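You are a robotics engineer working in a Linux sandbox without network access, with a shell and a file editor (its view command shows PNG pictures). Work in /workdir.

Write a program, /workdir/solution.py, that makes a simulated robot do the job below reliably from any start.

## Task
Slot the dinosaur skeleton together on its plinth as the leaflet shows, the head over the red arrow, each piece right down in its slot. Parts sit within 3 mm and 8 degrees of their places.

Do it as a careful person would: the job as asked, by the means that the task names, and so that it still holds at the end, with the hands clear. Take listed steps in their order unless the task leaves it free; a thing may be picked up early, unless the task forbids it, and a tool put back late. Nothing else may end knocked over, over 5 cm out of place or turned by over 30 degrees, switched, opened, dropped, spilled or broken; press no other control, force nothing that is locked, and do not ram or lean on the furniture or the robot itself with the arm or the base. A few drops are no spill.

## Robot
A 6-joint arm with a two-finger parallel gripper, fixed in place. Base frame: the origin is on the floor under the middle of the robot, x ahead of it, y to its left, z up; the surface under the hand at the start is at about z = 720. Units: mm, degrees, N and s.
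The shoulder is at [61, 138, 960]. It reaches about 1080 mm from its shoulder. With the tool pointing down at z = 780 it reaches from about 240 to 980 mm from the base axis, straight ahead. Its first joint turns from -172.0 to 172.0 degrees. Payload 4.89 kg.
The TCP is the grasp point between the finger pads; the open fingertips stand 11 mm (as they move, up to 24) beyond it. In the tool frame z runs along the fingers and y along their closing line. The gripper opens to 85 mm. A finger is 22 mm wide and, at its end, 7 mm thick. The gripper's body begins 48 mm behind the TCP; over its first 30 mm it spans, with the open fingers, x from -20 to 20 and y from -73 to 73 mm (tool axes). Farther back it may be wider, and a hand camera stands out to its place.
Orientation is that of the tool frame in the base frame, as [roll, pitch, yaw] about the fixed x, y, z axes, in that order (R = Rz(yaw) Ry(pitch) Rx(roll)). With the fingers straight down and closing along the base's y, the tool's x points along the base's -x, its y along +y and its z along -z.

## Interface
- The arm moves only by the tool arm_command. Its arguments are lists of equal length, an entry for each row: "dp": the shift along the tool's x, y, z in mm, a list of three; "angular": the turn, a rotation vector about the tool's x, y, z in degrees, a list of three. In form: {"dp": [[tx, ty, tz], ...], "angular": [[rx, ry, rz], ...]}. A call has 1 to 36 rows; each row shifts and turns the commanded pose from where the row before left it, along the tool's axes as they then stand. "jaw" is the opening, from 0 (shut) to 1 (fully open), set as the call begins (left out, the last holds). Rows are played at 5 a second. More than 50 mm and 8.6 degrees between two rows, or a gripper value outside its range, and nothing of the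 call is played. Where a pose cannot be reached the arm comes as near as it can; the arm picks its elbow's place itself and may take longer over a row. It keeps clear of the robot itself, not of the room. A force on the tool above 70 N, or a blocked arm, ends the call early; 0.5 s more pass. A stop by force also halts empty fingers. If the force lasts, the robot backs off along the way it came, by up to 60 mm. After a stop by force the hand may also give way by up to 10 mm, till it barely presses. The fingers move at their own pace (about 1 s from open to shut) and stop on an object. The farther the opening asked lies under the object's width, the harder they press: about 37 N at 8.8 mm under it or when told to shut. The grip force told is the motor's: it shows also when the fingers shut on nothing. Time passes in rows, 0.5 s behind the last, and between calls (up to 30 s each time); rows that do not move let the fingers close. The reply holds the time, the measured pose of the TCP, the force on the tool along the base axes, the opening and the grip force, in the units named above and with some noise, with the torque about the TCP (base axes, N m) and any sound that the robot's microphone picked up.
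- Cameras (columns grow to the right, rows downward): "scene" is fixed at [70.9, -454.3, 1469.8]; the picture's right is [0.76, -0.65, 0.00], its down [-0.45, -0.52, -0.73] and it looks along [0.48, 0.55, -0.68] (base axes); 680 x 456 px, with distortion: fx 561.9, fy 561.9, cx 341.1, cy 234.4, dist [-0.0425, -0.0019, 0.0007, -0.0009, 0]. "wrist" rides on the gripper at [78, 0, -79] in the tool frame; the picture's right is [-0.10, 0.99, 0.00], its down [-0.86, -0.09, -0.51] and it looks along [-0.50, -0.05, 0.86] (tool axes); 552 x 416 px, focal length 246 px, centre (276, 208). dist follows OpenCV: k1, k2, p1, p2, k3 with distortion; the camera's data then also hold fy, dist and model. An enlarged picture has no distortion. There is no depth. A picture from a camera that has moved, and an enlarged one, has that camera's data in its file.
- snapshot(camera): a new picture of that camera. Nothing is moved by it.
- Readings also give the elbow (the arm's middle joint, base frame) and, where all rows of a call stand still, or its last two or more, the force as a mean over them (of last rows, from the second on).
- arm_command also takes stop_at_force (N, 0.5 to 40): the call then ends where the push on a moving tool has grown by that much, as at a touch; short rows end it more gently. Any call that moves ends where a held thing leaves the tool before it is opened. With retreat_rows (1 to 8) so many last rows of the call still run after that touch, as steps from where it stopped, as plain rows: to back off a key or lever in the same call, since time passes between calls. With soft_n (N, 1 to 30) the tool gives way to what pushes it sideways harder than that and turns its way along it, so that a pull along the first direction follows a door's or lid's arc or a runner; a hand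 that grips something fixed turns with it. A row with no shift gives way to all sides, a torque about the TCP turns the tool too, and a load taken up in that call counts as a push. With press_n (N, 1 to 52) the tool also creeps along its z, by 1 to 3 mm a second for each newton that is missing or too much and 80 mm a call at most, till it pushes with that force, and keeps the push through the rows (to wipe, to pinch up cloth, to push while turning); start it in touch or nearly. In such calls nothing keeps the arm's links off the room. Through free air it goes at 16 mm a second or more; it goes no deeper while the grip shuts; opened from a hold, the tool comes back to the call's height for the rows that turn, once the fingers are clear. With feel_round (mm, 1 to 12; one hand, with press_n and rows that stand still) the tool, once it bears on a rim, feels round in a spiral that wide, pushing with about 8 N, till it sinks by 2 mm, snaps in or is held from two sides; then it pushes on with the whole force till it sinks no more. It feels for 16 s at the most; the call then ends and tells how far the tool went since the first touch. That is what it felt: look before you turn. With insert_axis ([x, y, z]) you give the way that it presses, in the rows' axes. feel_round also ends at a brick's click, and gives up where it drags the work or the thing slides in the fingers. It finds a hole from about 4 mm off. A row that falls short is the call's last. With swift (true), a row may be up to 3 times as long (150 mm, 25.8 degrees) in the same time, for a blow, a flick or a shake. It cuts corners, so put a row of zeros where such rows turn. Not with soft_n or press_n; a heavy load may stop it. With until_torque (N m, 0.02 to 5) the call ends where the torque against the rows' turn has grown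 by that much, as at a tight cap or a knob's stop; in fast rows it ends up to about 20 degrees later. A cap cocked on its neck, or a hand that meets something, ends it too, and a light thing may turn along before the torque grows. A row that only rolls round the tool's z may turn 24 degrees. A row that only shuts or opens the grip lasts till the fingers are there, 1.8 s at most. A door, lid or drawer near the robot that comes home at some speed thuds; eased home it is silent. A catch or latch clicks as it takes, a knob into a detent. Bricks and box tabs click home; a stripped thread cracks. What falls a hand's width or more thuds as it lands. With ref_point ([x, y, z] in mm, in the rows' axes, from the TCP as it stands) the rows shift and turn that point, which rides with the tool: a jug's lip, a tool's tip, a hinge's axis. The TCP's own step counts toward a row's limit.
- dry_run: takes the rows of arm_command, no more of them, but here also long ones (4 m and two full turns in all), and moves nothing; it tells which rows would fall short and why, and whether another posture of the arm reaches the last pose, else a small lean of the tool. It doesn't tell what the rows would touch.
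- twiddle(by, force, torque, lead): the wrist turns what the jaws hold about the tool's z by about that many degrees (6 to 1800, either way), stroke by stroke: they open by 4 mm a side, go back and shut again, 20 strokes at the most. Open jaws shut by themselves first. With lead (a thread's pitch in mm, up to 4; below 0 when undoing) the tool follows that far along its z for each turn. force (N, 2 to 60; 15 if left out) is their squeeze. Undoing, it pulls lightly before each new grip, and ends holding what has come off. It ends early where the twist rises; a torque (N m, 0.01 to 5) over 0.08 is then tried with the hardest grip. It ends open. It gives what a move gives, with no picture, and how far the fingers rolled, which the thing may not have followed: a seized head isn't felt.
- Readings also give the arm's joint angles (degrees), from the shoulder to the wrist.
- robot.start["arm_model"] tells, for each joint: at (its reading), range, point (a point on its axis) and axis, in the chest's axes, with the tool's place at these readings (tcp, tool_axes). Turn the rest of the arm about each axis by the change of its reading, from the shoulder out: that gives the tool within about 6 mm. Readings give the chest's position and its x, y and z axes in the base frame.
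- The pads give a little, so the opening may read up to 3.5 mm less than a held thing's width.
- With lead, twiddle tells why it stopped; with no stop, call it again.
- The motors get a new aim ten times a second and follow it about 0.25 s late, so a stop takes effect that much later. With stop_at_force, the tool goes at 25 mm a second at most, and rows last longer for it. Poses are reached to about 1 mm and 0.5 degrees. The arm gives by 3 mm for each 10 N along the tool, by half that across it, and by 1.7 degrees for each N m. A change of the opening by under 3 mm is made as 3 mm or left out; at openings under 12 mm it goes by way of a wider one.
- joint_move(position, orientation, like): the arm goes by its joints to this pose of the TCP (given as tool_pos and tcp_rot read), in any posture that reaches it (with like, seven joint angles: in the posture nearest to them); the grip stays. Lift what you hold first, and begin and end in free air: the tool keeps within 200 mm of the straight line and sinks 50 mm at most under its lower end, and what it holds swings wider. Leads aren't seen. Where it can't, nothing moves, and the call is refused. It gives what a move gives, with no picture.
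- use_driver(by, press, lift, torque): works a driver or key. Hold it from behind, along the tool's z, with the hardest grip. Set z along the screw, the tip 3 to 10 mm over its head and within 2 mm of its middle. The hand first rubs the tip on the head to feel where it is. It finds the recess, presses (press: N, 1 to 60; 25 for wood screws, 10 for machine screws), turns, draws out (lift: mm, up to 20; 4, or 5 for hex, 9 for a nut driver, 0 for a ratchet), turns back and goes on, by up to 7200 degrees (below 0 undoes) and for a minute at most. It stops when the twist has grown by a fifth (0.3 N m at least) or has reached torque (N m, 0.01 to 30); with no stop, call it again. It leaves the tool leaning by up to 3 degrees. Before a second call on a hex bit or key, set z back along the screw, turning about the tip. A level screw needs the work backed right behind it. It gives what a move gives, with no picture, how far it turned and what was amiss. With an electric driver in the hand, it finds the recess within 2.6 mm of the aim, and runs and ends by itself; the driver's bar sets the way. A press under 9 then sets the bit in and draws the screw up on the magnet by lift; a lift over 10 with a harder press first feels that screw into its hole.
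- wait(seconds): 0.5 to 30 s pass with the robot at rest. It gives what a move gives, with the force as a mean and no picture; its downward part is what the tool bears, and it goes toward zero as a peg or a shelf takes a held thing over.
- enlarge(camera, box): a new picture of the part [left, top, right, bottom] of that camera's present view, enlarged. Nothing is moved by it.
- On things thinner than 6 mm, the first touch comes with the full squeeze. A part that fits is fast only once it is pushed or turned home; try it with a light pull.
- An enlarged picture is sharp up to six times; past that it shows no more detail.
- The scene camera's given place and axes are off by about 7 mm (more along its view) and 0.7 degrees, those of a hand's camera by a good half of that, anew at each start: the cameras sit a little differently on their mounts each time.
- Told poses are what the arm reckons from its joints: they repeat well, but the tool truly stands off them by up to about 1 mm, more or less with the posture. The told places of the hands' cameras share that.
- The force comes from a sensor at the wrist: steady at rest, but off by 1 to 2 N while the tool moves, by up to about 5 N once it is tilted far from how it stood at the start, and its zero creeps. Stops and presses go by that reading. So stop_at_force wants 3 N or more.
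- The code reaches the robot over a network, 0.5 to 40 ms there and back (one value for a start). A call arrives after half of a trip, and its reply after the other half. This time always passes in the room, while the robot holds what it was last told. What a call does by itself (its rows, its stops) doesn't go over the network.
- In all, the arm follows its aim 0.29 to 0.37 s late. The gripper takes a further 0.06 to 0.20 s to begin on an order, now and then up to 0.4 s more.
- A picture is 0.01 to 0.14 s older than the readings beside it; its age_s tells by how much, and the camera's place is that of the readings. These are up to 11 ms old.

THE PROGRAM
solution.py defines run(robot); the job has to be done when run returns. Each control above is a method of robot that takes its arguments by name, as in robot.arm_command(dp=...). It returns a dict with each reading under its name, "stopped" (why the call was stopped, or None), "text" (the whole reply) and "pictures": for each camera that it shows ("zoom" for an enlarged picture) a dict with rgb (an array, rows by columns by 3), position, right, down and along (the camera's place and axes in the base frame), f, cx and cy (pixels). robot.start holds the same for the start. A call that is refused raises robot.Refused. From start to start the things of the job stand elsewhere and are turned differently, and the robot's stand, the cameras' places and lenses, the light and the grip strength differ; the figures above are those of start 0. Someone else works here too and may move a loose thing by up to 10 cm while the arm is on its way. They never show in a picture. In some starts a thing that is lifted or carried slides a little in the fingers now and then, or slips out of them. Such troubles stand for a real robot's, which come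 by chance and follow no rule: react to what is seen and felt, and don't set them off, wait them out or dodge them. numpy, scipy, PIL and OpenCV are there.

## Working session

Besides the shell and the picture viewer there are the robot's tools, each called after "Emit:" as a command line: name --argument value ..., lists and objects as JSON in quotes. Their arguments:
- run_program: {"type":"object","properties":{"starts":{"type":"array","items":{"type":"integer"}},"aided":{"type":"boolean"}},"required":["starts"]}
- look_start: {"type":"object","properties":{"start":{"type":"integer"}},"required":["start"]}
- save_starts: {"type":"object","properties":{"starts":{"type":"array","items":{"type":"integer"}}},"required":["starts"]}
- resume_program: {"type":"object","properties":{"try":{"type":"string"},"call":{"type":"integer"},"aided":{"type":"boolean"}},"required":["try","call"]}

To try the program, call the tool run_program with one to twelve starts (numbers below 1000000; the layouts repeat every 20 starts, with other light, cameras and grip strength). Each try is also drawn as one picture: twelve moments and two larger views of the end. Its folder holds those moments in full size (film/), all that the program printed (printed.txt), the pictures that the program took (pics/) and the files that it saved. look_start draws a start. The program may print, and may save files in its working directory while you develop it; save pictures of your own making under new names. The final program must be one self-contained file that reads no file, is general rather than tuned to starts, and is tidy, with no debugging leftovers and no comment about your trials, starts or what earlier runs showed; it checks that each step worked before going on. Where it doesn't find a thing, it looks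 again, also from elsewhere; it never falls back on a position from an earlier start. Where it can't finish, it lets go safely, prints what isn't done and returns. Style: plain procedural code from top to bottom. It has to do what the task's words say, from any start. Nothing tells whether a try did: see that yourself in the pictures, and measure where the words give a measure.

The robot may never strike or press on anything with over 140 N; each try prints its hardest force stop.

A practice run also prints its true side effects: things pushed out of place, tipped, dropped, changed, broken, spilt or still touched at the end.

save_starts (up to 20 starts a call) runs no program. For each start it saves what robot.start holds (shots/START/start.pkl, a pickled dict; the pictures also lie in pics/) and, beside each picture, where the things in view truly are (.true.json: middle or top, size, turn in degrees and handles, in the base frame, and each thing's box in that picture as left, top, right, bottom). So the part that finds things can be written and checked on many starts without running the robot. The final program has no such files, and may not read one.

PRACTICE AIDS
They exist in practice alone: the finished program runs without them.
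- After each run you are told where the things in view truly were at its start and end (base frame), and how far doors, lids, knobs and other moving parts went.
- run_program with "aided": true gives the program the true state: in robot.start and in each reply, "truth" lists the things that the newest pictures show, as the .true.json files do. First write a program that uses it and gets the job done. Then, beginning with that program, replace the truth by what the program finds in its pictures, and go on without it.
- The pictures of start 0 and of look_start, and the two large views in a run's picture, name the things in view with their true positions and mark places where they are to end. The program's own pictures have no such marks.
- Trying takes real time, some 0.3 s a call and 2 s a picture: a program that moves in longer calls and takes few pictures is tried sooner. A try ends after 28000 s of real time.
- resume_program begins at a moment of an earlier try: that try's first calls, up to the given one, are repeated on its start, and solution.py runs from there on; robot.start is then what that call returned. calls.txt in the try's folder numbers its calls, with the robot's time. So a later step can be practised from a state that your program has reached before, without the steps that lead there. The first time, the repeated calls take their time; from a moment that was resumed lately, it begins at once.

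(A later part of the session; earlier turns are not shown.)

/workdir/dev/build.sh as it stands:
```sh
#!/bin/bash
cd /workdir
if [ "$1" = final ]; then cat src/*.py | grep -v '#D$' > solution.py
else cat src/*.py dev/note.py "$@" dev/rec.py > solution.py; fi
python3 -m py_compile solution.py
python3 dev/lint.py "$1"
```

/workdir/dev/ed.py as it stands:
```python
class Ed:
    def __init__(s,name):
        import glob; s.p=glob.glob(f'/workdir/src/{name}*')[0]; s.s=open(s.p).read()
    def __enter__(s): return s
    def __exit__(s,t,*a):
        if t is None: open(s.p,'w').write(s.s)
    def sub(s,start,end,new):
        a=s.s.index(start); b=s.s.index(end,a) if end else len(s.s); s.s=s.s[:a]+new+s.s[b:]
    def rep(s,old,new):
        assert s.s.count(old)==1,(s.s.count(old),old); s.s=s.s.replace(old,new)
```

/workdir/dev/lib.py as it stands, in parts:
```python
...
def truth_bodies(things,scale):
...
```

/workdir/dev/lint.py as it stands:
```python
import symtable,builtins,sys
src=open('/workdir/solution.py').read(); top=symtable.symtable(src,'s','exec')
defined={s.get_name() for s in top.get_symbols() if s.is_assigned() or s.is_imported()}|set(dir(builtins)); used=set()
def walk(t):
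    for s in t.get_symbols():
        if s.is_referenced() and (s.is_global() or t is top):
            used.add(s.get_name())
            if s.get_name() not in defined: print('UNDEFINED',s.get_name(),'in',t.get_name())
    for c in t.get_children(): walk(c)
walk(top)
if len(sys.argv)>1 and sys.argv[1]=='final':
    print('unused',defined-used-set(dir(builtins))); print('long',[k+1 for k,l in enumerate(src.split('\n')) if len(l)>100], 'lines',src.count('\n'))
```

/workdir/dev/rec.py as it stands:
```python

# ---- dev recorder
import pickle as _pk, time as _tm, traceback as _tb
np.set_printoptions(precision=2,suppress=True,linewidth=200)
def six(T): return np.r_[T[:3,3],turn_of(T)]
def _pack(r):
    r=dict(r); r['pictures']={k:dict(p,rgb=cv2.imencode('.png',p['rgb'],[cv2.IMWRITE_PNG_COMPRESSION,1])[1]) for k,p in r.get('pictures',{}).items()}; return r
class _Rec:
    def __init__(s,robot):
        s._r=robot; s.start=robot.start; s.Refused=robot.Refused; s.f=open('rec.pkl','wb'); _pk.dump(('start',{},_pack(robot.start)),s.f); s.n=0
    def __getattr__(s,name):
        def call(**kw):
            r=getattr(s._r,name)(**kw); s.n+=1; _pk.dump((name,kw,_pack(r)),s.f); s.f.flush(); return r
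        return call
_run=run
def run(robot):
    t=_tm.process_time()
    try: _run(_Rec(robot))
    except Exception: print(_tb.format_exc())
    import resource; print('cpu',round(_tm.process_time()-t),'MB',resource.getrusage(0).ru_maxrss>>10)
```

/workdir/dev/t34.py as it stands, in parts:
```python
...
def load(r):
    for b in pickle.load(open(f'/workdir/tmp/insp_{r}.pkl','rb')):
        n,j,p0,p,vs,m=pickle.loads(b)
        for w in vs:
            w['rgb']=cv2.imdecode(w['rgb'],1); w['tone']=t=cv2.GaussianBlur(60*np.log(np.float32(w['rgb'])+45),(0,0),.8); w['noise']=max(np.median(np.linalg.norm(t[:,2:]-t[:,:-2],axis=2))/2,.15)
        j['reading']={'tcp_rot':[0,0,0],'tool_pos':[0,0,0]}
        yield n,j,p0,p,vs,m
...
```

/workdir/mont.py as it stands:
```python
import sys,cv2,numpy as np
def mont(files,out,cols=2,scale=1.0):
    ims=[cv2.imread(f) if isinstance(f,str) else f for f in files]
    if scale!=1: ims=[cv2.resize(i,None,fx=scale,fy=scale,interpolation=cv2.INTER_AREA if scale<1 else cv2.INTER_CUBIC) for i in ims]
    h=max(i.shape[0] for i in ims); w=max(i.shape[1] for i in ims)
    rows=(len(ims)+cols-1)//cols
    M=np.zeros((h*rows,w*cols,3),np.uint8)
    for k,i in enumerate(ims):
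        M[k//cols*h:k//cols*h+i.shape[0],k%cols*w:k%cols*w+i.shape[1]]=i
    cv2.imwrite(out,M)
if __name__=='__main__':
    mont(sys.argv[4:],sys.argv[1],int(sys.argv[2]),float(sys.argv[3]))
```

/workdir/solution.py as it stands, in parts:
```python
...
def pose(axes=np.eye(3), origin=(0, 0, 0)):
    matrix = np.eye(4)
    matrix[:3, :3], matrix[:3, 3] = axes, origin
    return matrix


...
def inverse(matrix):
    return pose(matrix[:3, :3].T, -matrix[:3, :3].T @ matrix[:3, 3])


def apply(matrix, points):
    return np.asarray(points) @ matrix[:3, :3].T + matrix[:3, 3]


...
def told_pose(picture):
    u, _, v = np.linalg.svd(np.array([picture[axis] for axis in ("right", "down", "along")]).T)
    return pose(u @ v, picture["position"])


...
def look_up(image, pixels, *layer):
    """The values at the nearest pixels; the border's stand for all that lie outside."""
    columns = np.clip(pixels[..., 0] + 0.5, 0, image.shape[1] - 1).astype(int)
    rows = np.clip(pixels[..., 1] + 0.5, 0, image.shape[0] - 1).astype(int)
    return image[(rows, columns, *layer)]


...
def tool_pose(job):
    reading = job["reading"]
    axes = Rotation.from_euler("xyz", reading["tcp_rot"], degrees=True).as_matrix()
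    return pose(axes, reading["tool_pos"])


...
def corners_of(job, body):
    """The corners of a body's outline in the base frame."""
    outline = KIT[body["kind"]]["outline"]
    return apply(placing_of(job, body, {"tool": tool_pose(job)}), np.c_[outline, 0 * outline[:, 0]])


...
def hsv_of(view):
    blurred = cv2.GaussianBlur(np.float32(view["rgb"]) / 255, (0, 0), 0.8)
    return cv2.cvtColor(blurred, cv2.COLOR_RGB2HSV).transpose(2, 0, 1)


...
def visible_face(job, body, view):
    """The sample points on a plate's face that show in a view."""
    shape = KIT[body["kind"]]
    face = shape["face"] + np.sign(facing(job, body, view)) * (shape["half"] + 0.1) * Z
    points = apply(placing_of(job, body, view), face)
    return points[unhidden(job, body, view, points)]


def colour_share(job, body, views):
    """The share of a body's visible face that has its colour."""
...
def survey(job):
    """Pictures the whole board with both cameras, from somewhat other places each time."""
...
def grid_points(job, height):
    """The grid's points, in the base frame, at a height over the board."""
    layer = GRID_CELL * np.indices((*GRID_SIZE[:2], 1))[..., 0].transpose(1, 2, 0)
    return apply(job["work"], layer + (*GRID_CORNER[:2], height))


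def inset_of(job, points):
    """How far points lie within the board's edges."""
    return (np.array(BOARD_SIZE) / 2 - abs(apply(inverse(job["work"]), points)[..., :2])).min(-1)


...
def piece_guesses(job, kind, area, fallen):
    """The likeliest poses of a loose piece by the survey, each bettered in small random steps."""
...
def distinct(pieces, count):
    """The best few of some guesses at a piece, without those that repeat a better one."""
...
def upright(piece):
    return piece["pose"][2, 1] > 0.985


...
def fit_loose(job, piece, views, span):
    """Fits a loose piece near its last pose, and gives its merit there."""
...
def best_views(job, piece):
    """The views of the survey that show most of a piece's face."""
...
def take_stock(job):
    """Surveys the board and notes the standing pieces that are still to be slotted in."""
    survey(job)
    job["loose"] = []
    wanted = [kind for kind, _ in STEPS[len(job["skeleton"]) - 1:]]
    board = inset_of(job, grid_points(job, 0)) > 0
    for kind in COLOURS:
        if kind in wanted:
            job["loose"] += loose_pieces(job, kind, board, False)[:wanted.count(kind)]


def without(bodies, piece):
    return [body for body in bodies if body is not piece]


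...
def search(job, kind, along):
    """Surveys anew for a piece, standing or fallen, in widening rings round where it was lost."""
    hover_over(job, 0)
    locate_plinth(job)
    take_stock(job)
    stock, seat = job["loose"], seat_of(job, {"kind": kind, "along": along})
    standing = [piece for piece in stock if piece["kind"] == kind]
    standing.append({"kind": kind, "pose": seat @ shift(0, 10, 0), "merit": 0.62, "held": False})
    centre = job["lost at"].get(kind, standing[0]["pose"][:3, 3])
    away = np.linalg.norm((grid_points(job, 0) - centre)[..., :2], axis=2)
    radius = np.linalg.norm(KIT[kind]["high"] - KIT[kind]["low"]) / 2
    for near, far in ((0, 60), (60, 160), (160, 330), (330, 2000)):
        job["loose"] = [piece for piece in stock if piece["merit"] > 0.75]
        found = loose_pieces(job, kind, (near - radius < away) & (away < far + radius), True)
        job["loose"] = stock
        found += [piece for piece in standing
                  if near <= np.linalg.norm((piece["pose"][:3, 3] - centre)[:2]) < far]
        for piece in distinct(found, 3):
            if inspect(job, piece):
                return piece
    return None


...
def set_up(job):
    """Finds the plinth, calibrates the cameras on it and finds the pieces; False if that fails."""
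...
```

```bash
cd /workdir && cat > dev/picrep.py <<'EOF'
exec(open('/workdir/dev/lib.py').read())
import re
def note(*a,**k): pass
def load_pic(f):
    p=json.load(open(f[:-3]+'json')); p['rgb']=cv2.imread(f)[:,:,::-1].copy(); return p
class Pics:
    Refused=KeyError
    def __init__(s,d):
        s.fs=sorted(glob.glob(f'/workdir/runs/{d}/pics/*.png'),key=lambda f:(int(f.split('/')[-1].split('_')[0]),f))
        pics={'scene':load_pic(s.fs[0]),'wrist':load_pic(s.fs[1])}; s.i=2
        st=pickle.load(open(f'/workdir/shots/{int(d.split("start")[1])%20}/start.pkl','rb'))
        s.T=tool_pose({'reading':st}); s.open=85.0; s.start=dict(s.reading(),pictures=pics)
        s.hc=inverse(s.T)@told_pose(pics['wrist'])
    def reading(s):
        return {'tool_pos':s.T[:3,3],'tcp_rot':Rotation.from_matrix(s.T[:3,:3]).as_euler('xyz',degrees=True),'force':[0,0,0],'opening':s.open,'gripper_force':0,'stopped':None,'text':''}
    def arm_command(s,dp,angular,jaw=None,**k):
        for p,a in zip(dp,angular): s.T=s.T@pose(Rotation.from_rotvec(a,degrees=True).as_matrix(),p)
        if jaw is not None: s.open=85*jaw
        p=json.load(open(s.fs[s.i][:-3]+'json')); T=told_pose(p)@inverse(s.hc)
        if np.linalg.norm((T-s.T)[:3,3])<8: s.T=T
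        return s.reading()
    def nxt(s): s.i+=1; return load_pic(s.fs[s.i-1])
    def snapshot(s,camera): assert camera in s.fs[s.i],s.fs[s.i]; return {'pictures':{camera:s.nxt()}}
    def enlarge(s,camera,box): assert 'zoom' in s.fs[s.i],s.fs[s.i]; return {'pictures':{'zoom':s.nxt()}}
def begin(d):
    robot=Pics(d)
    job = {"robot": robot, "reading": robot.start, "skeleton": [], "loose": [], "lost at": {},"random": np.random.default_rng(0)}
    job["hand camera"]=robot.hc; set_up(job); return job
def where(job,p): return np.round(apply(inverse(job['work']),p['pose'][:3,3]))
EOF
cat > tmp/p1.py <<'EOF'
exec(open('/workdir/dev/picrep.py').read())
job=begin('067_start234')
for p in job['loose']: print(p['kind'],'%.2f'%p['merit'],where(job,p))
stock=job['loose']; job['loose']=stock[:3]
board = inset_of(job, grid_points(job, 0)) > 0
for p in piece_guesses(job,'large rib',board,False):
    m=p['merit']; w=where(job,p); vs=best_views(job,p); f=fit_loose(job,p,vs,5)
    print('guess %.2f fit %.2f'%(m,f),w,where(job,p),'colour %.2f'%colour_share(job,p,vs))
T=truth_bodies([{'name':'large rib','centre':[490,-380,770],'yaw':83},{'name':'dinosaur plinth','centre':[578,-49,732],'yaw':-97}],job['scale'])
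p=dict(T[0],held=False); print('true',where(job,p)); vs=best_views(job,p); print(fit_loose(job,p,vs,5),colour_share(job,p,vs))
for v in vs:
    px=visible_face(job,p,v); print(np.median(look_up(hsv_of(v),px),0) if len(px) else None)
job.pop('robot'); pickle.dump((job,stock),open('/workdir/tmp/j234.pkl','wb'))
EOF
timeout 550 python3 tmp/p1.py; sed -n '796,834p' solution.py | grep -v '^$'
```

```text
foreleg 0.85 [ -47. -212.    3.]
hind leg 0.91 [-47. 243.   3.]
backbone 0.85 [113.  47.  28.]
large rib 0.86 [-47. 179.   3.]
large rib 0.62 [-51. 341.  -7.]
medium rib 0.74 [ -47. -275.    4.]
medium rib 0.59 [ -47. -175.   -8.]
small rib 0.76 [-47. 275.   3.]
small rib 0.55 [ -47. -178.    4.]
frill 0.78 [  84. -283.    2.]
horns 0.74 [ -49. -244.    3.]
tail bone 0.78 [-50. 307.   3.]
tail bone 0.73 [-47. 212.   3.]
tail bone 0.70 [ -46. -307.    3.]
guess 0.82 fit 0.90 [-48. 180.   4.] [-47. 179.   3.] colour 0.99
guess 0.64 fit 0.56 [-51. 339.  -3.] [-50. 340.  -7.] colour 0.96
guess 0.58 fit 0.53 [ -47. -273.   -2.] [ -42. -273.   -4.] colour 0.90
guess 0.55 fit 0.60 [ -47. -338.    2.] [ -46. -340.    3.] colour 0.75
guess 0.47 fit 0.29 [-58. 236.   3.] [-56. 241.   6.] colour 0.27
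guess 0.46 fit 0.18 [ -97. -242.   -1.] [ -96. -236.   -1.] colour 0.16
guess 0.43 fit 0.30 [-57. 268.  -2.] [-53. 265.  -1.] colour 0.13
guess 0.42 fit 0.17 [ -96. -222.    1.] [ -98. -226.    2.] colour 0.20
guess 0.42 fit 0.31 [ -64. -268.   -1.] [ -60. -263.   -2.] colour 0.58
guess 0.42 fit 0.31 [ -65. -241.    0.] [ -64. -239.   -1.] colour 0.22
true [ -47. -340.    3.]
0.6054879627232721 0.7522603978300181
[  6.92   0.3    3.87  12.85  10.05   3.24 358.51 357.85   2.88   5.31   8.31   6.61  10.35  15.38  16.22  20.81  22.58  20.95  20.76  20.64  17.53  14.22  13.53  14.08  16.27  16.18 197.53 203.21
 200.23 201.66 246.86 219.24 191.01 193.23 254.08 254.77 242.26 241.62 254.3  282.36 317.67 319.04 282.15 250.74 244.3  254.78 270.85 303.12  37.45  57.93 108.81 156.18 118.57  85.65  37.53  34.03
  36.46   2.09 287.99 238.93 204.92 168.4   75.64  27.78  17.9   16.74   8.96   9.07  13.49  15.47  26.55  35.33  38.71  39.75  39.88  39.82  39.89  39.89  39.73  39.34  39.01  39.02  39.11  39.04
  38.99  39.08  39.25  39.25  39.13  39.16  39.28  38.86  37.05  33.49  26.2   20.62  26.17  30.96  33.23  29.08  22.38  18.54  22.61  27.94  31.43  35.68  35.8   32.76  26.24  21.8   24.88  27.21
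  22.37  12.46  12.14  18.06  29.69  39.07  43.99  43.76  36.66  33.07  39.52  35.62  18.36  31.09  66.76  80.99  74.54  34.76  19.23  34.42  37.31  32.08  29.43  29.    32.7   35.43  34.79  32.82
  31.4   24.57  21.2   22.79  19.37  17.95  14.63  13.76  25.89  26.42  29.05  39.16  40.48  37.68  35.84  37.17  34.49  32.32  26.68  24.1   25.95  26.91  16.86  18.85  27.23  29.96  30.13  29.52
  28.01  27.04  28.45  30.48  31.67  31.42  30.98  29.76  26.05  22.9   25.3   27.41  27.62  22.6   16.74  22.85  31.29  34.75  43.77  51.11  42.29  26.56  22.85  24.2   25.95  31.33  37.26  37.04
  38.2   36.08  44.49  59.37  55.    53.1   48.88  49.48  49.5   39.26  33.75  22.8    8.16   2.87   8.42  22.41  31.32  34.92  41.54  46.43  35.55  13.99   7.54  16.17  21.8   12.27   1.57 357.01
 351.93   6.12  25.07  21.65  14.09   9.59  14.23  17.88  18.76   8.31   1.77   9.79  19.96  19.71  30.18  42.95  43.39  42.2   47.01  54.53  50.72  37.88  39.95  54.13  54.58  44.99  41.65  48.85
  46.93  42.64  37.53  32.54  30.74  34.48  40.7   38.74  41.59  32.72  25.66  30.17  33.88  31.46  31.83  36.55  36.67  32.36  32.42  35.17  32.3   27.75  21.05  20.62  35.88  35.63  37.58  39.89
  36.81  34.7   35.82  31.16  19.65   6.46   1.74 358.46 353.26   5.39  20.58  18.29  10.08   8.84 359.66 349.35 346.71 353.83 355.51 354.76   4.92   3.23   1.07   7.28  17.35  15.3   13.45  17.12
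  21.94  21.68  20.83  26.48  29.42  30.13  33.66  41.17  35.7   26.65  23.02  36.31  44.67  43.53  52.01  58.72  54.05  31.41  20.34  25.27  35.38  39.93  40.6   40.78  42.34  44.18  45.85  44.77
  34.07  28.62  27.78  31.47  26.35  18.55  22.98  25.34  29.82  34.01  34.42  41.26  48.48  43.21  37.07  32.51  33.97  36.91  24.42  19.36  27.61  36.52  30.43  17.18  22.64  31.32  30.01  32.14
  53.3   64.83  49.51  40.42  28.67  23.55  38.98  48.95  29.06 354.43 349.27  14.67  24.64  18.01  11.13   6.97 354.53   6.47  25.3   24.17  20.5    8.91   0.89   6.92  21.71  27.7   32.75  35.82
  45.91  46.37  33.42  33.    43.16  58.62  43.86  39.25  36.68  35.86  48.92  51.73  35.06  27.48  30.87  27.32  30.58  44.02  58.52  59.4   40.55  43.12  47.49  50.89  48.41  45.49  31.48   3.41
 343.14   0.13  10.23   1.11 349.2  350.65   0.14  20.89  12.36   7.13  14.26  19.76  17.3   24.58  32.58  29.15   6.76 356.72  10.83   8.71 342.07 331.39 320.23 296.11 271.35 257.56 259.11 286.18
 330.68 346.4  345.07 323.67 270.34 246.7  240.86 240.09 240.46 241.54 243.54 249.03 258.81 270.69 279.48 283.01 283.3  283.98 285.82 285.45 284.14 283.37 282.82 283.57 286.11 289.91 295.61 306.62
 328.75 354.28   7.74  13.76  20.32  20.49  18.99  20.7   21.07   9.23   0.99 355.56 347.75   7.9   31.7   30.84   5.04  18.43  28.92   4.83   0.26   0.99   3.92  25.13  54.9   51.53  40.69  28.75
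  16.77   6.46   2.5   12.71  36.62 356.65 287.9  255.74 220.28 117.14  81.59  81.19  76.17  58.91  42.11  38.85  37.81  35.16  37.21  40.55  45.86  38.36  34.74  46.32  47.79  44.91  44.04  41.28
  34.33  46.39  47.34  39.93  16.27   2.63   2.2    3.15  12.48  23.49  15.86   1.9  352.79 350.35 342.93 344.74 354.81 356.56 353.97 354.27]
[ 30.58  28.73  26.67  24.22  24.49  21.81  23.22  22.98  18.18  19.55  18.46  12.41  12.24  16.19  19.07  21.98  24.93  24.2   29.21  32.06  32.12  35.2   28.23  13.28   4.35   0.16 277.77 226.6
 178.16 169.28 178.41 179.4    2.48  29.75  54.58 348.87 282.88 258.41 246.84 245.32 279.15 269.93 204.88 153.25 100.9   36.03  25.42 333.6  325.01   4.75  28.85  54.02  69.31  95.78 113.67 117.47
 123.74 290.06 324.41 354.54 348.62   4.8   23.26  33.65  31.72  23.57  15.27  12.36  10.67  10.77   9.12  10.18  13.48  10.79   4.8  355.81 343.94 335.42 331.18 328.74 325.63 323.39 320.87 316.26
 313.51 314.06 315.22 317.   316.61 315.95 318.65 323.03 338.23  26.67  45.16  45.15  42.57  46.75  46.73  47.54  49.83  39.33  28.08  29.3   35.15  33.1   17.53  20.45  27.95  34.28  38.48  38.77
  35.79  27.85  20.18  23.33  30.49  32.37  25.73  23.47  23.52  25.96  39.51  48.97  43.95  36.52  33.15  44.83  63.07  79.43  98.87  83.47  36.79  32.82  39.26  33.92  23.72  26.65  38.68  38.88
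  32.49  30.55  34.26  47.16  62.18  55.83  39.6   31.64  27.87  24.82  28.99  34.98  38.79  54.56  65.16  53.01  50.67  41.53  30.51  28.12  33.15  32.85  36.52  44.73  45.2   52.48  44.85  29.16
  25.67  28.3   30.64  30.68  29.99  29.5   29.51  29.62  29.42  30.04  31.78  31.23  25.41  21.18  16.81  18.67  28.22  36.68  38.04  28.45  25.9   36.23  38.76  37.89  35.47  31.78  30.69  34.63
  35.91  28.21  26.71  27.65  22.56  25.15  31.33  36.02  43.9   38.64  30.27  24.19  22.88  26.36  23.88  19.7   33.93  30.59  22.22  26.09  26.42  24.79  31.41  32.4   27.73  26.53  23.77  25.28
  37.77  39.61  40.79  35.    30.36  30.17  35.6   49.32  53.37  48.72  48.07  36.92  31.45  37.81  51.19  58.27  55.84  48.92  40.62  35.28  42.66  53.28  49.16  37.97  41.49  49.62  47.67  44.59
  36.08  38.46  46.42  34.92  24.12  24.7   28.1   29.08  29.1   29.27  26.3   21.39  21.11  27.91  36.6   34.48  32.97  40.18  47.89  49.07  59.98  69.56  64.07  54.98  41.38  32.01  30.08  30.77
  34.84  43.25  49.26  48.5   54.42  54.99  50.2   52.31  48.78  45.06  41.74  38.52  45.74  54.18  47.37  25.44  26.83  27.85  21.99  15.98  22.43  26.17  24.78  24.83  24.04  25.3   24.53  25.48
  24.21  23.79  24.37  25.59  28.36  29.56  27.97  25.97  29.78  33.87  31.29  27.87  25.25  24.26  24.35  26.92  34.38  41.19  41.88  38.27  34.51  27.73  28.65  33.57  41.85  34.98  24.41  30.1
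  39.96  40.03  55.28  62.68  47.81  42.67  49.77  36.45  22.25   1.62   5.67  30.9   51.32  57.23  52.89  36.78  19.66  14.15  31.1   46.2   39.64  30.94  25.66  20.76  35.7   65.58  83.48  56.86
  51.34  42.17  23.6   11.18  10.82  12.72  10.3   17.52  26.46  25.91  31.6   28.93  15.07  17.43  23.47  15.77   6.28  16.96  15.97  17.54  27.47  26.75  20.29  20.87  21.86  24.13  24.71  19.01
  18.82  23.32  24.83  30.53  31.03  25.6   18.33  21.89  32.11  34.4   31.96  32.33  35.43  29.8   23.84  31.43  30.55  26.14  28.78  36.28  31.44  16.19  14.48  28.21  46.38  46.99  44.2   40.
  46.03  47.58  53.75  59.23  58.65  52.67  50.13  57.56  33.69  16.5   30.31  49.44  47.99  23.37   4.71   0.26 359.47 358.8  350.83 329.57 312.11 305.7  309.49 322.44 352.38  12.97 343.44 325.08
 324.94 339.69  26.59  58.26  56.73   2.88 315.22 302.82 299.88 298.4  295.47 293.6  293.14 291.25 290.75 292.96 295.31 295.32 291.14 291.56 297.03 301.39 306.14 310.07 311.02 311.99 317.85 327.5
 342.68   6.25  18.32  20.49  18.7   18.96  22.34  24.98  26.26  26.31  20.74  18.44  48.98  30.55 338.91 343.93 335.47 319.86 329.91 339.01 359.93  26.14  40.23  34.65  25.09  11.34  10.26 157.28
 131.03  83.88  17.29  34.94 100.26  56.05 336.81 263.67 272.23 334.09  27.11  26.95  22.1   26.85  26.99  24.93  28.81  24.8   15.75   7.43  15.45  31.15  34.26  32.01  31.75  30.42  24.75  28.57
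  34.11  35.5   34.33  31.46  31.58  31.46  22.7   14.8   22.63  33.6   41.24  35.    31.25  30.07  27.86  20.12  12.43  30.05  31.14  30.01]
[  9.03   4.34   1.4    3.69  10.54  13.01  15.79  23.55  26.3   18.48  13.35  15.33  16.59  12.5    9.23   8.91   9.96  11.56   8.31   6.39  11.26  16.06  19.79  17.76  16.15  15.18 140.37 119.92
 103.16 177.63 202.36 153.97 131.44 183.37 234.74 236.96 292.6   30.45 105.32 123.71 182.66 214.72 207.22 167.11 203.91 248.27 259.92  86.17  59.94  19.88  31.01  37.55  23.29  37.45  60.01  60.5
 241.   271.3  298.87 295.54 124.62  83.07  57.64  30.95   9.02   8.41   8.66   9.32   9.83   5.97   4.22 358.61 347.45 335.76 327.57 322.71 322.47 323.31 323.26 324.98 325.19 323.13 322.26 324.17
 326.21 323.47 319.97 319.7  321.69 327.31 333.84 341.45 347.96 359.99  13.74  13.51   4.6  355.49 347.98 356.85   4.55   2.1  359.97 357.09 349.54 345.54 350.83 357.47 357.84 352.96 354.81   1.18
 359.8    3.03   3.88   4.81   6.41  11.77  12.36  11.31  11.02  14.7   24.62  31.11  30.39  21.68  30.01  24.07   7.2    0.51   0.5    7.21  19.44  22.81  15.45  13.55  17.33  15.11  11.92  13.47
  13.54  13.03  20.18  26.82  22.15  16.83  15.85  16.74  17.21  16.27  10.94   8.4   16.78  19.8    5.2  354.26 358.18 354.84 353.89 358.41   2.78   7.26   6.5    0.18 355.39 358.11   4.79  13.81
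  19.44  23.24  27.56  29.7   30.08  29.53  28.74  28.19  28.3   30.14  32.42  34.23  34.    31.96  30.66  32.67  29.19  27.62  31.6   39.4   45.87  45.87  42.48  40.26  40.05  40.48  40.66  38.88
  34.37  37.07  37.65  36.65  40.76  39.42  34.86  37.71  42.14  40.82  34.82  31.58  27.35  24.79  28.36  29.43  23.71  24.85  31.39  31.44  30.08  21.34  15.88  16.61  17.94  19.64  22.49  25.62
  24.77  27.11  29.05  28.47  26.15  27.18  30.75  29.62  28.34  32.78  34.34  29.57  22.66  25.26  28.01  20.62  16.55  17.97  19.55  20.63  23.21  29.23  32.66  26.72  19.01  20.52  22.82  27.4
  30.43  36.2   48.17  48.69  43.73  42.73  46.01  44.04  39.5   42.17  47.79  51.58  53.42  47.91  44.75  53.08  58.87  57.42  54.49  56.05  51.38  43.34  48.22  51.82  44.49  39.93  46.45  56.07
  57.14  53.47  50.27  41.69  39.42  44.74  42.08  37.23  31.75  27.51  22.85  24.19  31.16  33.31  26.57  18.83  24.65  35.44  32.67  26.19  27.52  29.28  28.91  24.78  20.25  28.4   37.14  33.38
  26.98  23.05  24.75  26.51  23.36  18.58  20.24  26.31  28.35  25.96  25.19  31.58  38.25  42.64  44.35  52.81  55.37  47.89  41.77  38.59  34.89  35.92  36.12  30.52  22.98  20.33  26.87  28.37
  30.1   31.1   26.96  22.19  20.39  17.97  15.7   21.81  24.58  13.7    7.11  14.63  23.61  24.93  32.38  42.5   37.91  34.89  31.87  25.25  29.    35.96  41.38  37.59  23.94  20.01  31.83  45.88
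  35.97  22.21  16.54  14.96  16.18  17.33  27.32  43.76  42.25  30.17  18.31  24.56  29.42  34.25  46.21  55.56  54.89  49.2   54.51  63.17  68.07  58.96  42.4   33.06  28.34  25.91  29.04  32.9
  38.78  42.16  38.53  35.44  34.24  21.46  14.36   8.92  14.34  29.59  37.82  34.95  29.82  33.74  35.78  31.95  30.36  31.26  32.01  29.55  30.93  28.22  24.57  25.72  22.19  26.16  28.9   29.35
  29.54  19.18  16.5   24.05  27.16  30.01  35.5   42.    46.25  37.43  26.04  18.65  21.58  35.94  39.27  37.75  40.86  38.93   4.78 331.36 311.93 303.32 296.08 292.55 290.56 289.51 289.42 290.08
 293.6  304.44 326.06   1.12 355.62 324.27 310.04 313.55 340.72  43.    68.96  58.67 335.72 302.99 294.4  291.11 290.32 291.03 292.22 292.27 291.26 290.76 291.71 294.53 297.42 302.26 312.83 330.2
 351.89   6.35  14.41  18.7   17.29  15.18  16.07  21.84  29.03  34.93  54.22  68.12  51.03  27.32  17.46   8.44   8.8   29.67  57.97  71.91  67.82  65.05  58.87  21.05 337.24 320.88 343.56   0.92
   1.85   8.47  24.88  43.44  72.37  61.44 334.87 348.83   7.67  25.21  47.3   48.84  34.9   29.28  27.35  29.08  33.54  31.28  27.12  25.39  21.76  17.44  11.28  15.48  22.91  27.32  28.95  23.89
  20.03  22.7   29.84  27.15  21.2   19.97  24.03  28.48  26.82  13.     5.47   9.78  10.14   3.4  357.33 353.86 357.02 359.43 357.47 354.95]
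[ 31.33  32.28  34.87  38.02  39.93  40.12  39.69  39.26  38.63  38.52  38.9   41.42  47.77  93.12 187.06 197.01 201.   202.44 203.07 203.55 203.45 203.37 203.21 203.68 204.51 204.58 203.73 203.49
 203.96 204.45 204.16 203.9  204.44 204.58 204.41 203.63 202.68 202.27 202.62 203.15 203.31 203.1  202.66 202.03 201.96 202.07 201.63 200.61 200.34 200.14 200.36 200.06 199.1  199.69 200.17 200.44
 200.64 199.67 198.67 198.53 198.43 198.19 196.28 194.33 194.02 191.83 186.87 165.38 103.46  61.16  46.18  41.85  44.68  44.01  39.78  40.84  42.91  43.51  43.39  42.23  40.13  38.81  38.68  40.99
  46.69  53.54  54.32  54.23  51.05  43.54  38.64  36.45  33.57  31.24  37.59  41.22  38.24  35.48  30.99  34.15  41.85  42.21  42.15  49.25  49.51  48.13  55.41  61.56  55.34  51.66  58.39  50.67
  42.63  53.93  55.34  53.48  52.24  62.82  72.36  67.94  55.05  37.55  33.54  48.59  53.73  52.62  75.01  84.97  56.65  29.18  16.98  18.16  48.89  59.39  51.88  45.19  35.65  34.44  39.15  40.47
  37.81  38.2   38.5   37.3   39.55  44.04  46.36  43.88  43.99  47.56  32.28  73.81  74.77  42.26  23.95  30.98  33.56  30.11  28.98  26.92  38.18  46.94  45.86  45.66  43.64  42.07  56.84  84.52
  84.09  54.66  65.91  64.34  57.97  45.14  22.05   3.48 350.12   7.3   19.78  34.07  53.39  56.26  63.38  72.17  74.44  41.02  56.46  75.33  59.22  38.58  26.39  28.37  51.52  77.49  79.48  53.11
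  38.91  30.02   8.04  18.12  32.27  27.15   3.27 357.65  19.82  40.    27.31 354.81 341.59 355.62  20.09  30.28  35.54  37.34  36.69  39.18  53.81  66.54  61.96  56.22  50.86  41.44  40.27  45.44
  57.47  48.59  31.8    4.09 352.8    7.06  27.46  20.01   6.08  73.41  68.74  58.71  70.76  81.25  77.91  60.68  38.37  23.39  21.76  43.07  71.26  72.99  54.88  45.63  45.69  44.9   40.67  37.42
  39.22  42.99  43.17  39.09  42.78  51.46  58.72  58.82  47.44  34.06  25.53  34.58  37.31  33.32  36.97  39.36  33.63  32.74  33.11  32.94  41.06  44.17  38.04  37.04  45.58  46.33  30.1   11.16
  18.84  36.15  42.73  51.49  69.2   72.85  55.4   48.99  47.93  47.5   48.61  47.16  40.68  32.46  32.85  41.93  50.06  55.67  48.89  44.79  50.04  73.93 167.19 197.95 201.62 201.56 201.65 201.21
 199.96 198.68 198.45 199.24 200.56 200.91 201.25 201.69 201.93 201.74 201.75 201.91 202.42 202.25 201.43 200.95 201.61 202.12 201.56 199.87 198.58 198.4  199.23 199.39 198.36 198.17 198.89 199.28
 199.54 200.13 201.2  200.77 199.03 198.02 196.61 196.   197.62 197.73 195.62 194.54 194.62 194.71 195.63 196.29 195.19 193.45 192.86 194.05 195.44 195.93 194.71 192.25 190.58 191.01 191.53 192.74
 192.6  191.55 189.61 187.25 185.93 183.49 177.56 175.54 178.2  180.26 182.07 176.78 174.03 170.46 161.75 157.61 161.61 154.59 143.44 141.41 124.66 106.57 266.17 250.81 244.5  245.82 245.83 258.35
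 273.71 186.82 146.96 141.71 166.26 174.15 185.95 207.2  200.46 179.81 180.05 232.1  267.99 230.86 163.36 137.94 139.39 162.22 187.58 211.92 263.26 272.84 288.47 319.9  340.98  83.13 107.24 132.94
 145.37 127.74 118.85 130.39 136.75 141.55 138.94 131.5  135.81 154.17 164.62 171.04 178.16 151.36 134.87 147.72 144.33 134.71 140.51 144.8   98.55  88.04  94.25 103.84 143.93 158.32 154.79 164.64
 159.24 139.07  77.6   72.12 131.8  150.73 148.27 149.87 152.48 164.78 176.85  92.21  76.1   73.74  92.05 150.28 146.55 111.81 135.81 156.92 186.48 226.54 215.33 157.06 164.83 164.15 147.59  89.56
  39.8   53.24 105.76  93.45  86.04 143.4  180.53 167.74 163.65 189.24 207.07 228.1   33.82  38.73  37.38  35.73  34.71  33.77  29.48  25.82  26.26  28.89  31.93  33.02  32.9   32.31  31.7   31.71
  33.74  33.91  31.33  30.54  31.29  31.58  32.2   34.61  37.48  36.74  34.85  32.93  31.15  30.8   31.27  30.74  29.81  29.77  29.99  29.05  29.38  30.84  33.02  33.88  33.06  33.38  33.6   32.06
  30.76  30.84  30.47  29.91  30.42  31.88  32.37  31.81  33.39  33.86  32.47  32.22  34.18  35.7   35.46  34.1   31.62  30.75  31.31  32.08  33.06  33.4   32.58  31.8   30.31  29.76  31.42  31.93
  32.74  34.85  39.13  41.1   35.18  32.22  32.58  35.06  37.06  38.34  39.86  42.06  42.29  37.93  35.33  35.8   34.79  33.91  36.46  40.25  42.95  42.61  40.89  42.53  42.8   43.21  43.13  40.91
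  39.47  41.92  45.28  46.01  45.34  44.41  43.82  44.76  41.37  38.27  37.68  37.39  38.37  42.84  46.93  48.34  47.36  43.47  41.35  42.97  45.02  43.8   40.59  40.29  43.29  45.82  45.23  42.87
  41.14  41.5   43.62  45.74  46.86  47.92  47.67  45.78  42.57  41.35  41.98  40.07  39.85  39.97  40.47  41.7   40.63  40.19  41.65  42.7   42.93  39.94  37.95  38.12  39.81  43.08  43.63  42.67
  41.68  39.18  37.97  39.73  41.6   41.95  42.87  46.57  45.65  41.95  40.57  42.73  41.9   38.41  35.24  34.42  35.41  37.7   40.41  43.32  44.81  42.97  38.91  36.94  36.53  37.72  38.45  38.76
  39.62  38.73  36.66  37.13  39.38  41.05  43.28  44.55]
def hsv_of(view):
    blurred = cv2.GaussianBlur(np.float32(view["rgb"]) / 255, (0, 0), 0.8)
    return cv2.cvtColor(blurred, cv2.COLOR_RGB2HSV).transpose(2, 0, 1)
def colour_mask(view, kind):
    """Where a view has the colour of a kind of piece."""
    if kind not in view:
        hue, saturation, value = hsv_of(view)
        hue_from, hue_to, palest, deepest = COLOURS[kind]
        tinted = (hue - hue_from) % 360 <= hue_to - hue_from
        glaring = (palest < 0.1) & (saturation < 0.1) & (value > 0.85)
        view[kind] = glaring | tinted & (palest <= saturation) & (saturation <= deepest)
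    return view[kind]
def facing(job, body, view):
    """The cosine between a plate's z axis and the way from its middle to the camera."""
    eye = apply(np.linalg.inv(placing_of(job, body, view)), camera_pose(view)[:3, 3])
    return unit(eye - KIT[body["kind"]]["face"].mean(0))[2]
def visible_face(job, body, view):
    """The sample points on a plate's face that show in a view."""
    shape = KIT[body["kind"]]
    face = shape["face"] + np.sign(facing(job, body, view)) * (shape["half"] + 0.1) * Z
    points = apply(placing_of(job, body, view), face)
    return points[unhidden(job, body, view, points)]
def colour_share(job, body, views):
    """The share of a body's visible face that has its colour."""
    hits = [False]
    for view in views:
        pixels = project(view, visible_face(job, body, view))[0]
        hits.extend(look_up(colour_mask(view, body["kind"]), pixels))
    return np.mean(hits)
```

```bash
cd /workdir && nproc && free -m | head -2 && grep -l "def take_stock" src/*.py && awk '/^def corners_of\(/{p=1;print;next} /^def /{p=0} p' solution.py | grep -v '^$' && grep -n "MERIT =\|MERIT," solution.py | head -3 && ls shots/14 shots/14/pics && cat > tmp/p2.py <<'EOF'
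exec(open('/workdir/dev/picrep.py').read())
old=loose_pieces
def new(job, kind, area, fallen):
    found = piece_guesses(job, kind, area, fallen)
    for piece in found:
        piece["merit"] = (piece["merit"] + fit_loose(job, piece, best_views(job, piece), 5)) / 2
        if upright(piece) and kind != "backbone":
            piece["merit"] -= 0.025 * np.clip(job["work"][2, 3] - 1 - piece["pose"][2, 3], 0, 5)
    return distinct([piece for piece in found if piece["merit"] > 0.5], len(found))
for d in sys.argv[1:]:
    loose_pieces=old; sv=survey
    try: job=begin(d)
    except Exception as e: print(d,'replay failed',repr(e)[:80]); continue
    n=int(d.split('start')[1])%20; things=[]
    for f in glob.glob(f'/workdir/shots/{n}/pics/*.true.json'):
        t=json.load(open(f)); t=t['things'] if isinstance(t,dict) else t
        things+=[o for o in t if not any(q['centre']==o['centre'] for q in things)]
    T=[b for b in truth_bodies(things,job['scale']) if b['kind']!='plinth']
    def rep():
        ok=[any(b['kind']==p['kind'] and np.linalg.norm((b['pose']-p['pose'])[:3,3])<14 for b in T) for p in job['loose']]
        low=min(where(job,p)[2] for p,o in zip(job['loose'],ok) if o)
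        return '%d right (lowest %d)'%(sum(ok),low)+''.join(' [%s %.2f z%d]'%(p['kind'][:3],p['merit'],where(job,p)[2]) for p,o in zip(job['loose'],ok) if not o)
    a=rep(); loose_pieces=new; survey=lambda job:None; take_stock(job); survey=sv
    print(d[9:],len(T),'| old',a,'| new',rep(),flush=True); del job
EOF
ls runs | grep -E "^0(59|60|66|67)_" | timeout 570 xargs -n 2 -P 4 python3 tmp/p2.py 2>&1 | cut -c1-200
```

```text
2
               total        used        free      shared  buff/cache   available
Mem:            3984         407        3225          13         648        3577
src/60_find.py
def corners_of(job, body):
    """The corners of a body's outline in the base frame."""
    outline = KIT[body["kind"]]["outline"]
    return apply(placing_of(job, body, {"tool": tool_pose(job)}), np.c_[outline, 0 * outline[:, 0]])
# ---------------------------------------------------------------- the plinth and the cameras
113:LEAST_MERIT, CLEAR_MERIT = 0.74, 0.85  # of a fit that is believed, and of one beyond doubt
shots/14:
pics
start.pkl

shots/14/pics:
000_scene.json
000_scene.png
000_scene.true.json
000_wrist.json
000_wrist.png
000_wrist.true.json
059_start215 replay failed AssertionError('/workdir/runs/059_start215/pics/014_zoom.png')
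059_start216 replay failed AssertionError('/workdir/runs/059_start216/pics/024_zoom.png')
213 14 | old 13 right (lowest 3) [lar 0.64 z-6] | new 14 right (lowest 0)
211 14 | old 14 right (lowest 2) | new 14 right (lowest 2)
203 14 | old 14 right (lowest 2) | new 14 right (lowest -1)
059_start212 replay failed AssertionError('/workdir/runs/059_start212/pics/017_zoom.png')
210 14 | old 14 right (lowest 3) | new 14 right (lowest 0)
214 14 | old 14 right (lowest 1) | new 14 right (lowest 2)
204 14 | old 14 right (lowest 2) | new 14 right (lowest 2)
217 14 | old 14 right (lowest 1) | new 14 right (lowest 1)
218 14 | old 14 right (lowest 0) | new 14 right (lowest 0)
066_start222 replay failed AssertionError('/workdir/runs/066_start222/pics/012_zoom.png')
066_start224 replay failed AssertionError('/workdir/runs/066_start224/pics/025_zoom.png')
067_start227 replay failed AssertionError('/workdir/runs/067_start227/pics/004_zoom.png')
067_start228 replay failed AssertionError('/workdir/runs/067_start228/pics/012_zoom.png')
```

```bash
cd /workdir && pkill -f tmp/p2.py; grep -n "take_stock(job)" src/*.py; cat > tmp/edit.py <<'EOF'
exec(open('/workdir/dev/ed.py').read())
with Ed('60') as e:
    e.rep('''        piece["merit"] = (piece["merit"] + fit_loose(job, piece, best_views(job, piece), 5)) / 2
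''','''        piece["merit"] = (piece["merit"] + fit_loose(job, piece, best_views(job, piece), 5)) / 2
        if upright(piece):  # a rib's outline also fits the next smaller rib, if sunk into the board
            sunk = job["work"][2, 3] - corners_of(job, piece)[:, 2].min()
            piece["merit"] -= 0.025 * np.clip(sunk - 1, 0, 5)
''')
    e.rep('''    """Surveys the board and notes the standing pieces that are still to be slotted in."""
    survey(job)
    job["loose"] = []
''','''    """Surveys the board and notes the standing pieces still wanted; gives all guesses at them."""
    survey(job)
    job["loose"], guesses = [], []
''')
    e.rep('''            job["loose"] += loose_pieces(job, kind, board, False)[:wanted.count(kind)]
''','''            found = loose_pieces(job, kind, board, False)
            job["loose"] += found[:wanted.count(kind)]
            guesses += found
''')
    e.rep('''

def without(bodies, piece):''','''    return guesses


def without(bodies, piece):''')
    e.rep('''    take_stock(job)
''','''    standing = [piece for piece in take_stock(job) if piece["kind"] == kind]
''')
    e.rep('''    standing = [piece for piece in stock if piece["kind"] == kind]
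''','')
EOF
python3 tmp/edit.py && dev/build.sh final && diff tmp/solution_final_066.py solution.py; cat > tmp/p1.py <<'EOF'
exec(open('/workdir/dev/picrep.py').read())
job=begin('067_start234')
print('; '.join('%s %.2f %s'%(p['kind'],p['merit'],where(job,p)[1:]) for p in job['loose']))
EOF
timeout 300 python3 tmp/p1.py; sed -n '1100,1128p' solution.py
```

```text
src/60_find.py:315:def take_stock(job):
src/60_find.py:362:    take_stock(job)
src/90_run.py:96:            take_stock(job)
unused {'run'}
long [] lines 2099
1104a1105,1107
>         if upright(piece):  # a rib's outline also fits the next smaller rib, if sunk into the board
>             sunk = job["work"][2, 3] - corners_of(job, piece)[:, 2].min()
>             piece["merit"] -= 0.025 * np.clip(sunk - 1, 0, 5)
1109c1112
<     """Surveys the board and notes the standing pieces that are still to be slotted in."""
---
>     """Surveys the board and notes the standing pieces still wanted; gives all guesses at them."""
1111c1114
<     job["loose"] = []
---
>     job["loose"], guesses = [], []
1116c1119,1122
<             job["loose"] += loose_pieces(job, kind, board, False)[:wanted.count(kind)]
---
>             found = loose_pieces(job, kind, board, False)
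>             job["loose"] += found[:wanted.count(kind)]
>             guesses += found
>     return guesses
1153c1159
<     take_stock(job)
---
>     standing = [piece for piece in take_stock(job) if piece["kind"] == kind]
1155d1160
<     standing = [piece for piece in stock if piece["kind"] == kind]
foreleg 0.85 [-212.    3.]; hind leg 0.91 [243.   3.]; backbone 0.85 [47. 28.]; large rib 0.86 [179.   3.]; large rib 0.58 [-340.    3.]; medium rib 0.83 [340.   3.]; medium rib 0.74 [-275.    4.]; small rib 0.77 [-180.    3.]; small rib 0.76 [275.   3.]; frill 0.79 [-283.    2.]; horns 0.73 [-244.    3.]; tail bone 0.78 [307.   3.]; tail bone 0.73 [212.   3.]; tail bone 0.71 [-307.    3.]
def loose_pieces(job, kind, area, fallen):
    """What the survey shows in an area that may be a loose piece of this kind, clearest first."""
    found = piece_guesses(job, kind, area, fallen)
    for piece in found:
        piece["merit"] = (piece["merit"] + fit_loose(job, piece, best_views(job, piece), 5)) / 2
        if upright(piece):  # a rib's outline also fits the next smaller rib, if sunk into the board
            sunk = job["work"][2, 3] - corners_of(job, piece)[:, 2].min()
            piece["merit"] -= 0.025 * np.clip(sunk - 1, 0, 5)
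    return distinct([piece for piece in found if piece["merit"] > 0.5], len(found))


def take_stock(job):
    """Surveys the board and notes the standing pieces still wanted; gives all guesses at them."""
    survey(job)
    job["loose"], guesses = [], []
    wanted = [kind for kind, _ in STEPS[len(job["skeleton"]) - 1:]]
    board = inset_of(job, grid_points(job, 0)) > 0
    for kind in COLOURS:
        if kind in wanted:
            found = loose_pieces(job, kind, board, False)
            job["loose"] += found[:wanted.count(kind)]
            guesses += found
    return guesses


def without(bodies, piece):
    return [body for body in bodies if body is not piece]
```

```bash
cd /workdir && rm -rf tmp/src_068 && cp -r src tmp/src_068 && cp solution.py tmp/solution_final_068.py && md5sum solution.py; grep -c -E "#D|note\(|open\(|truth|pickle" solution.py
```

```text
9db1089071686079db869350a0950ef8  solution.py
0
```

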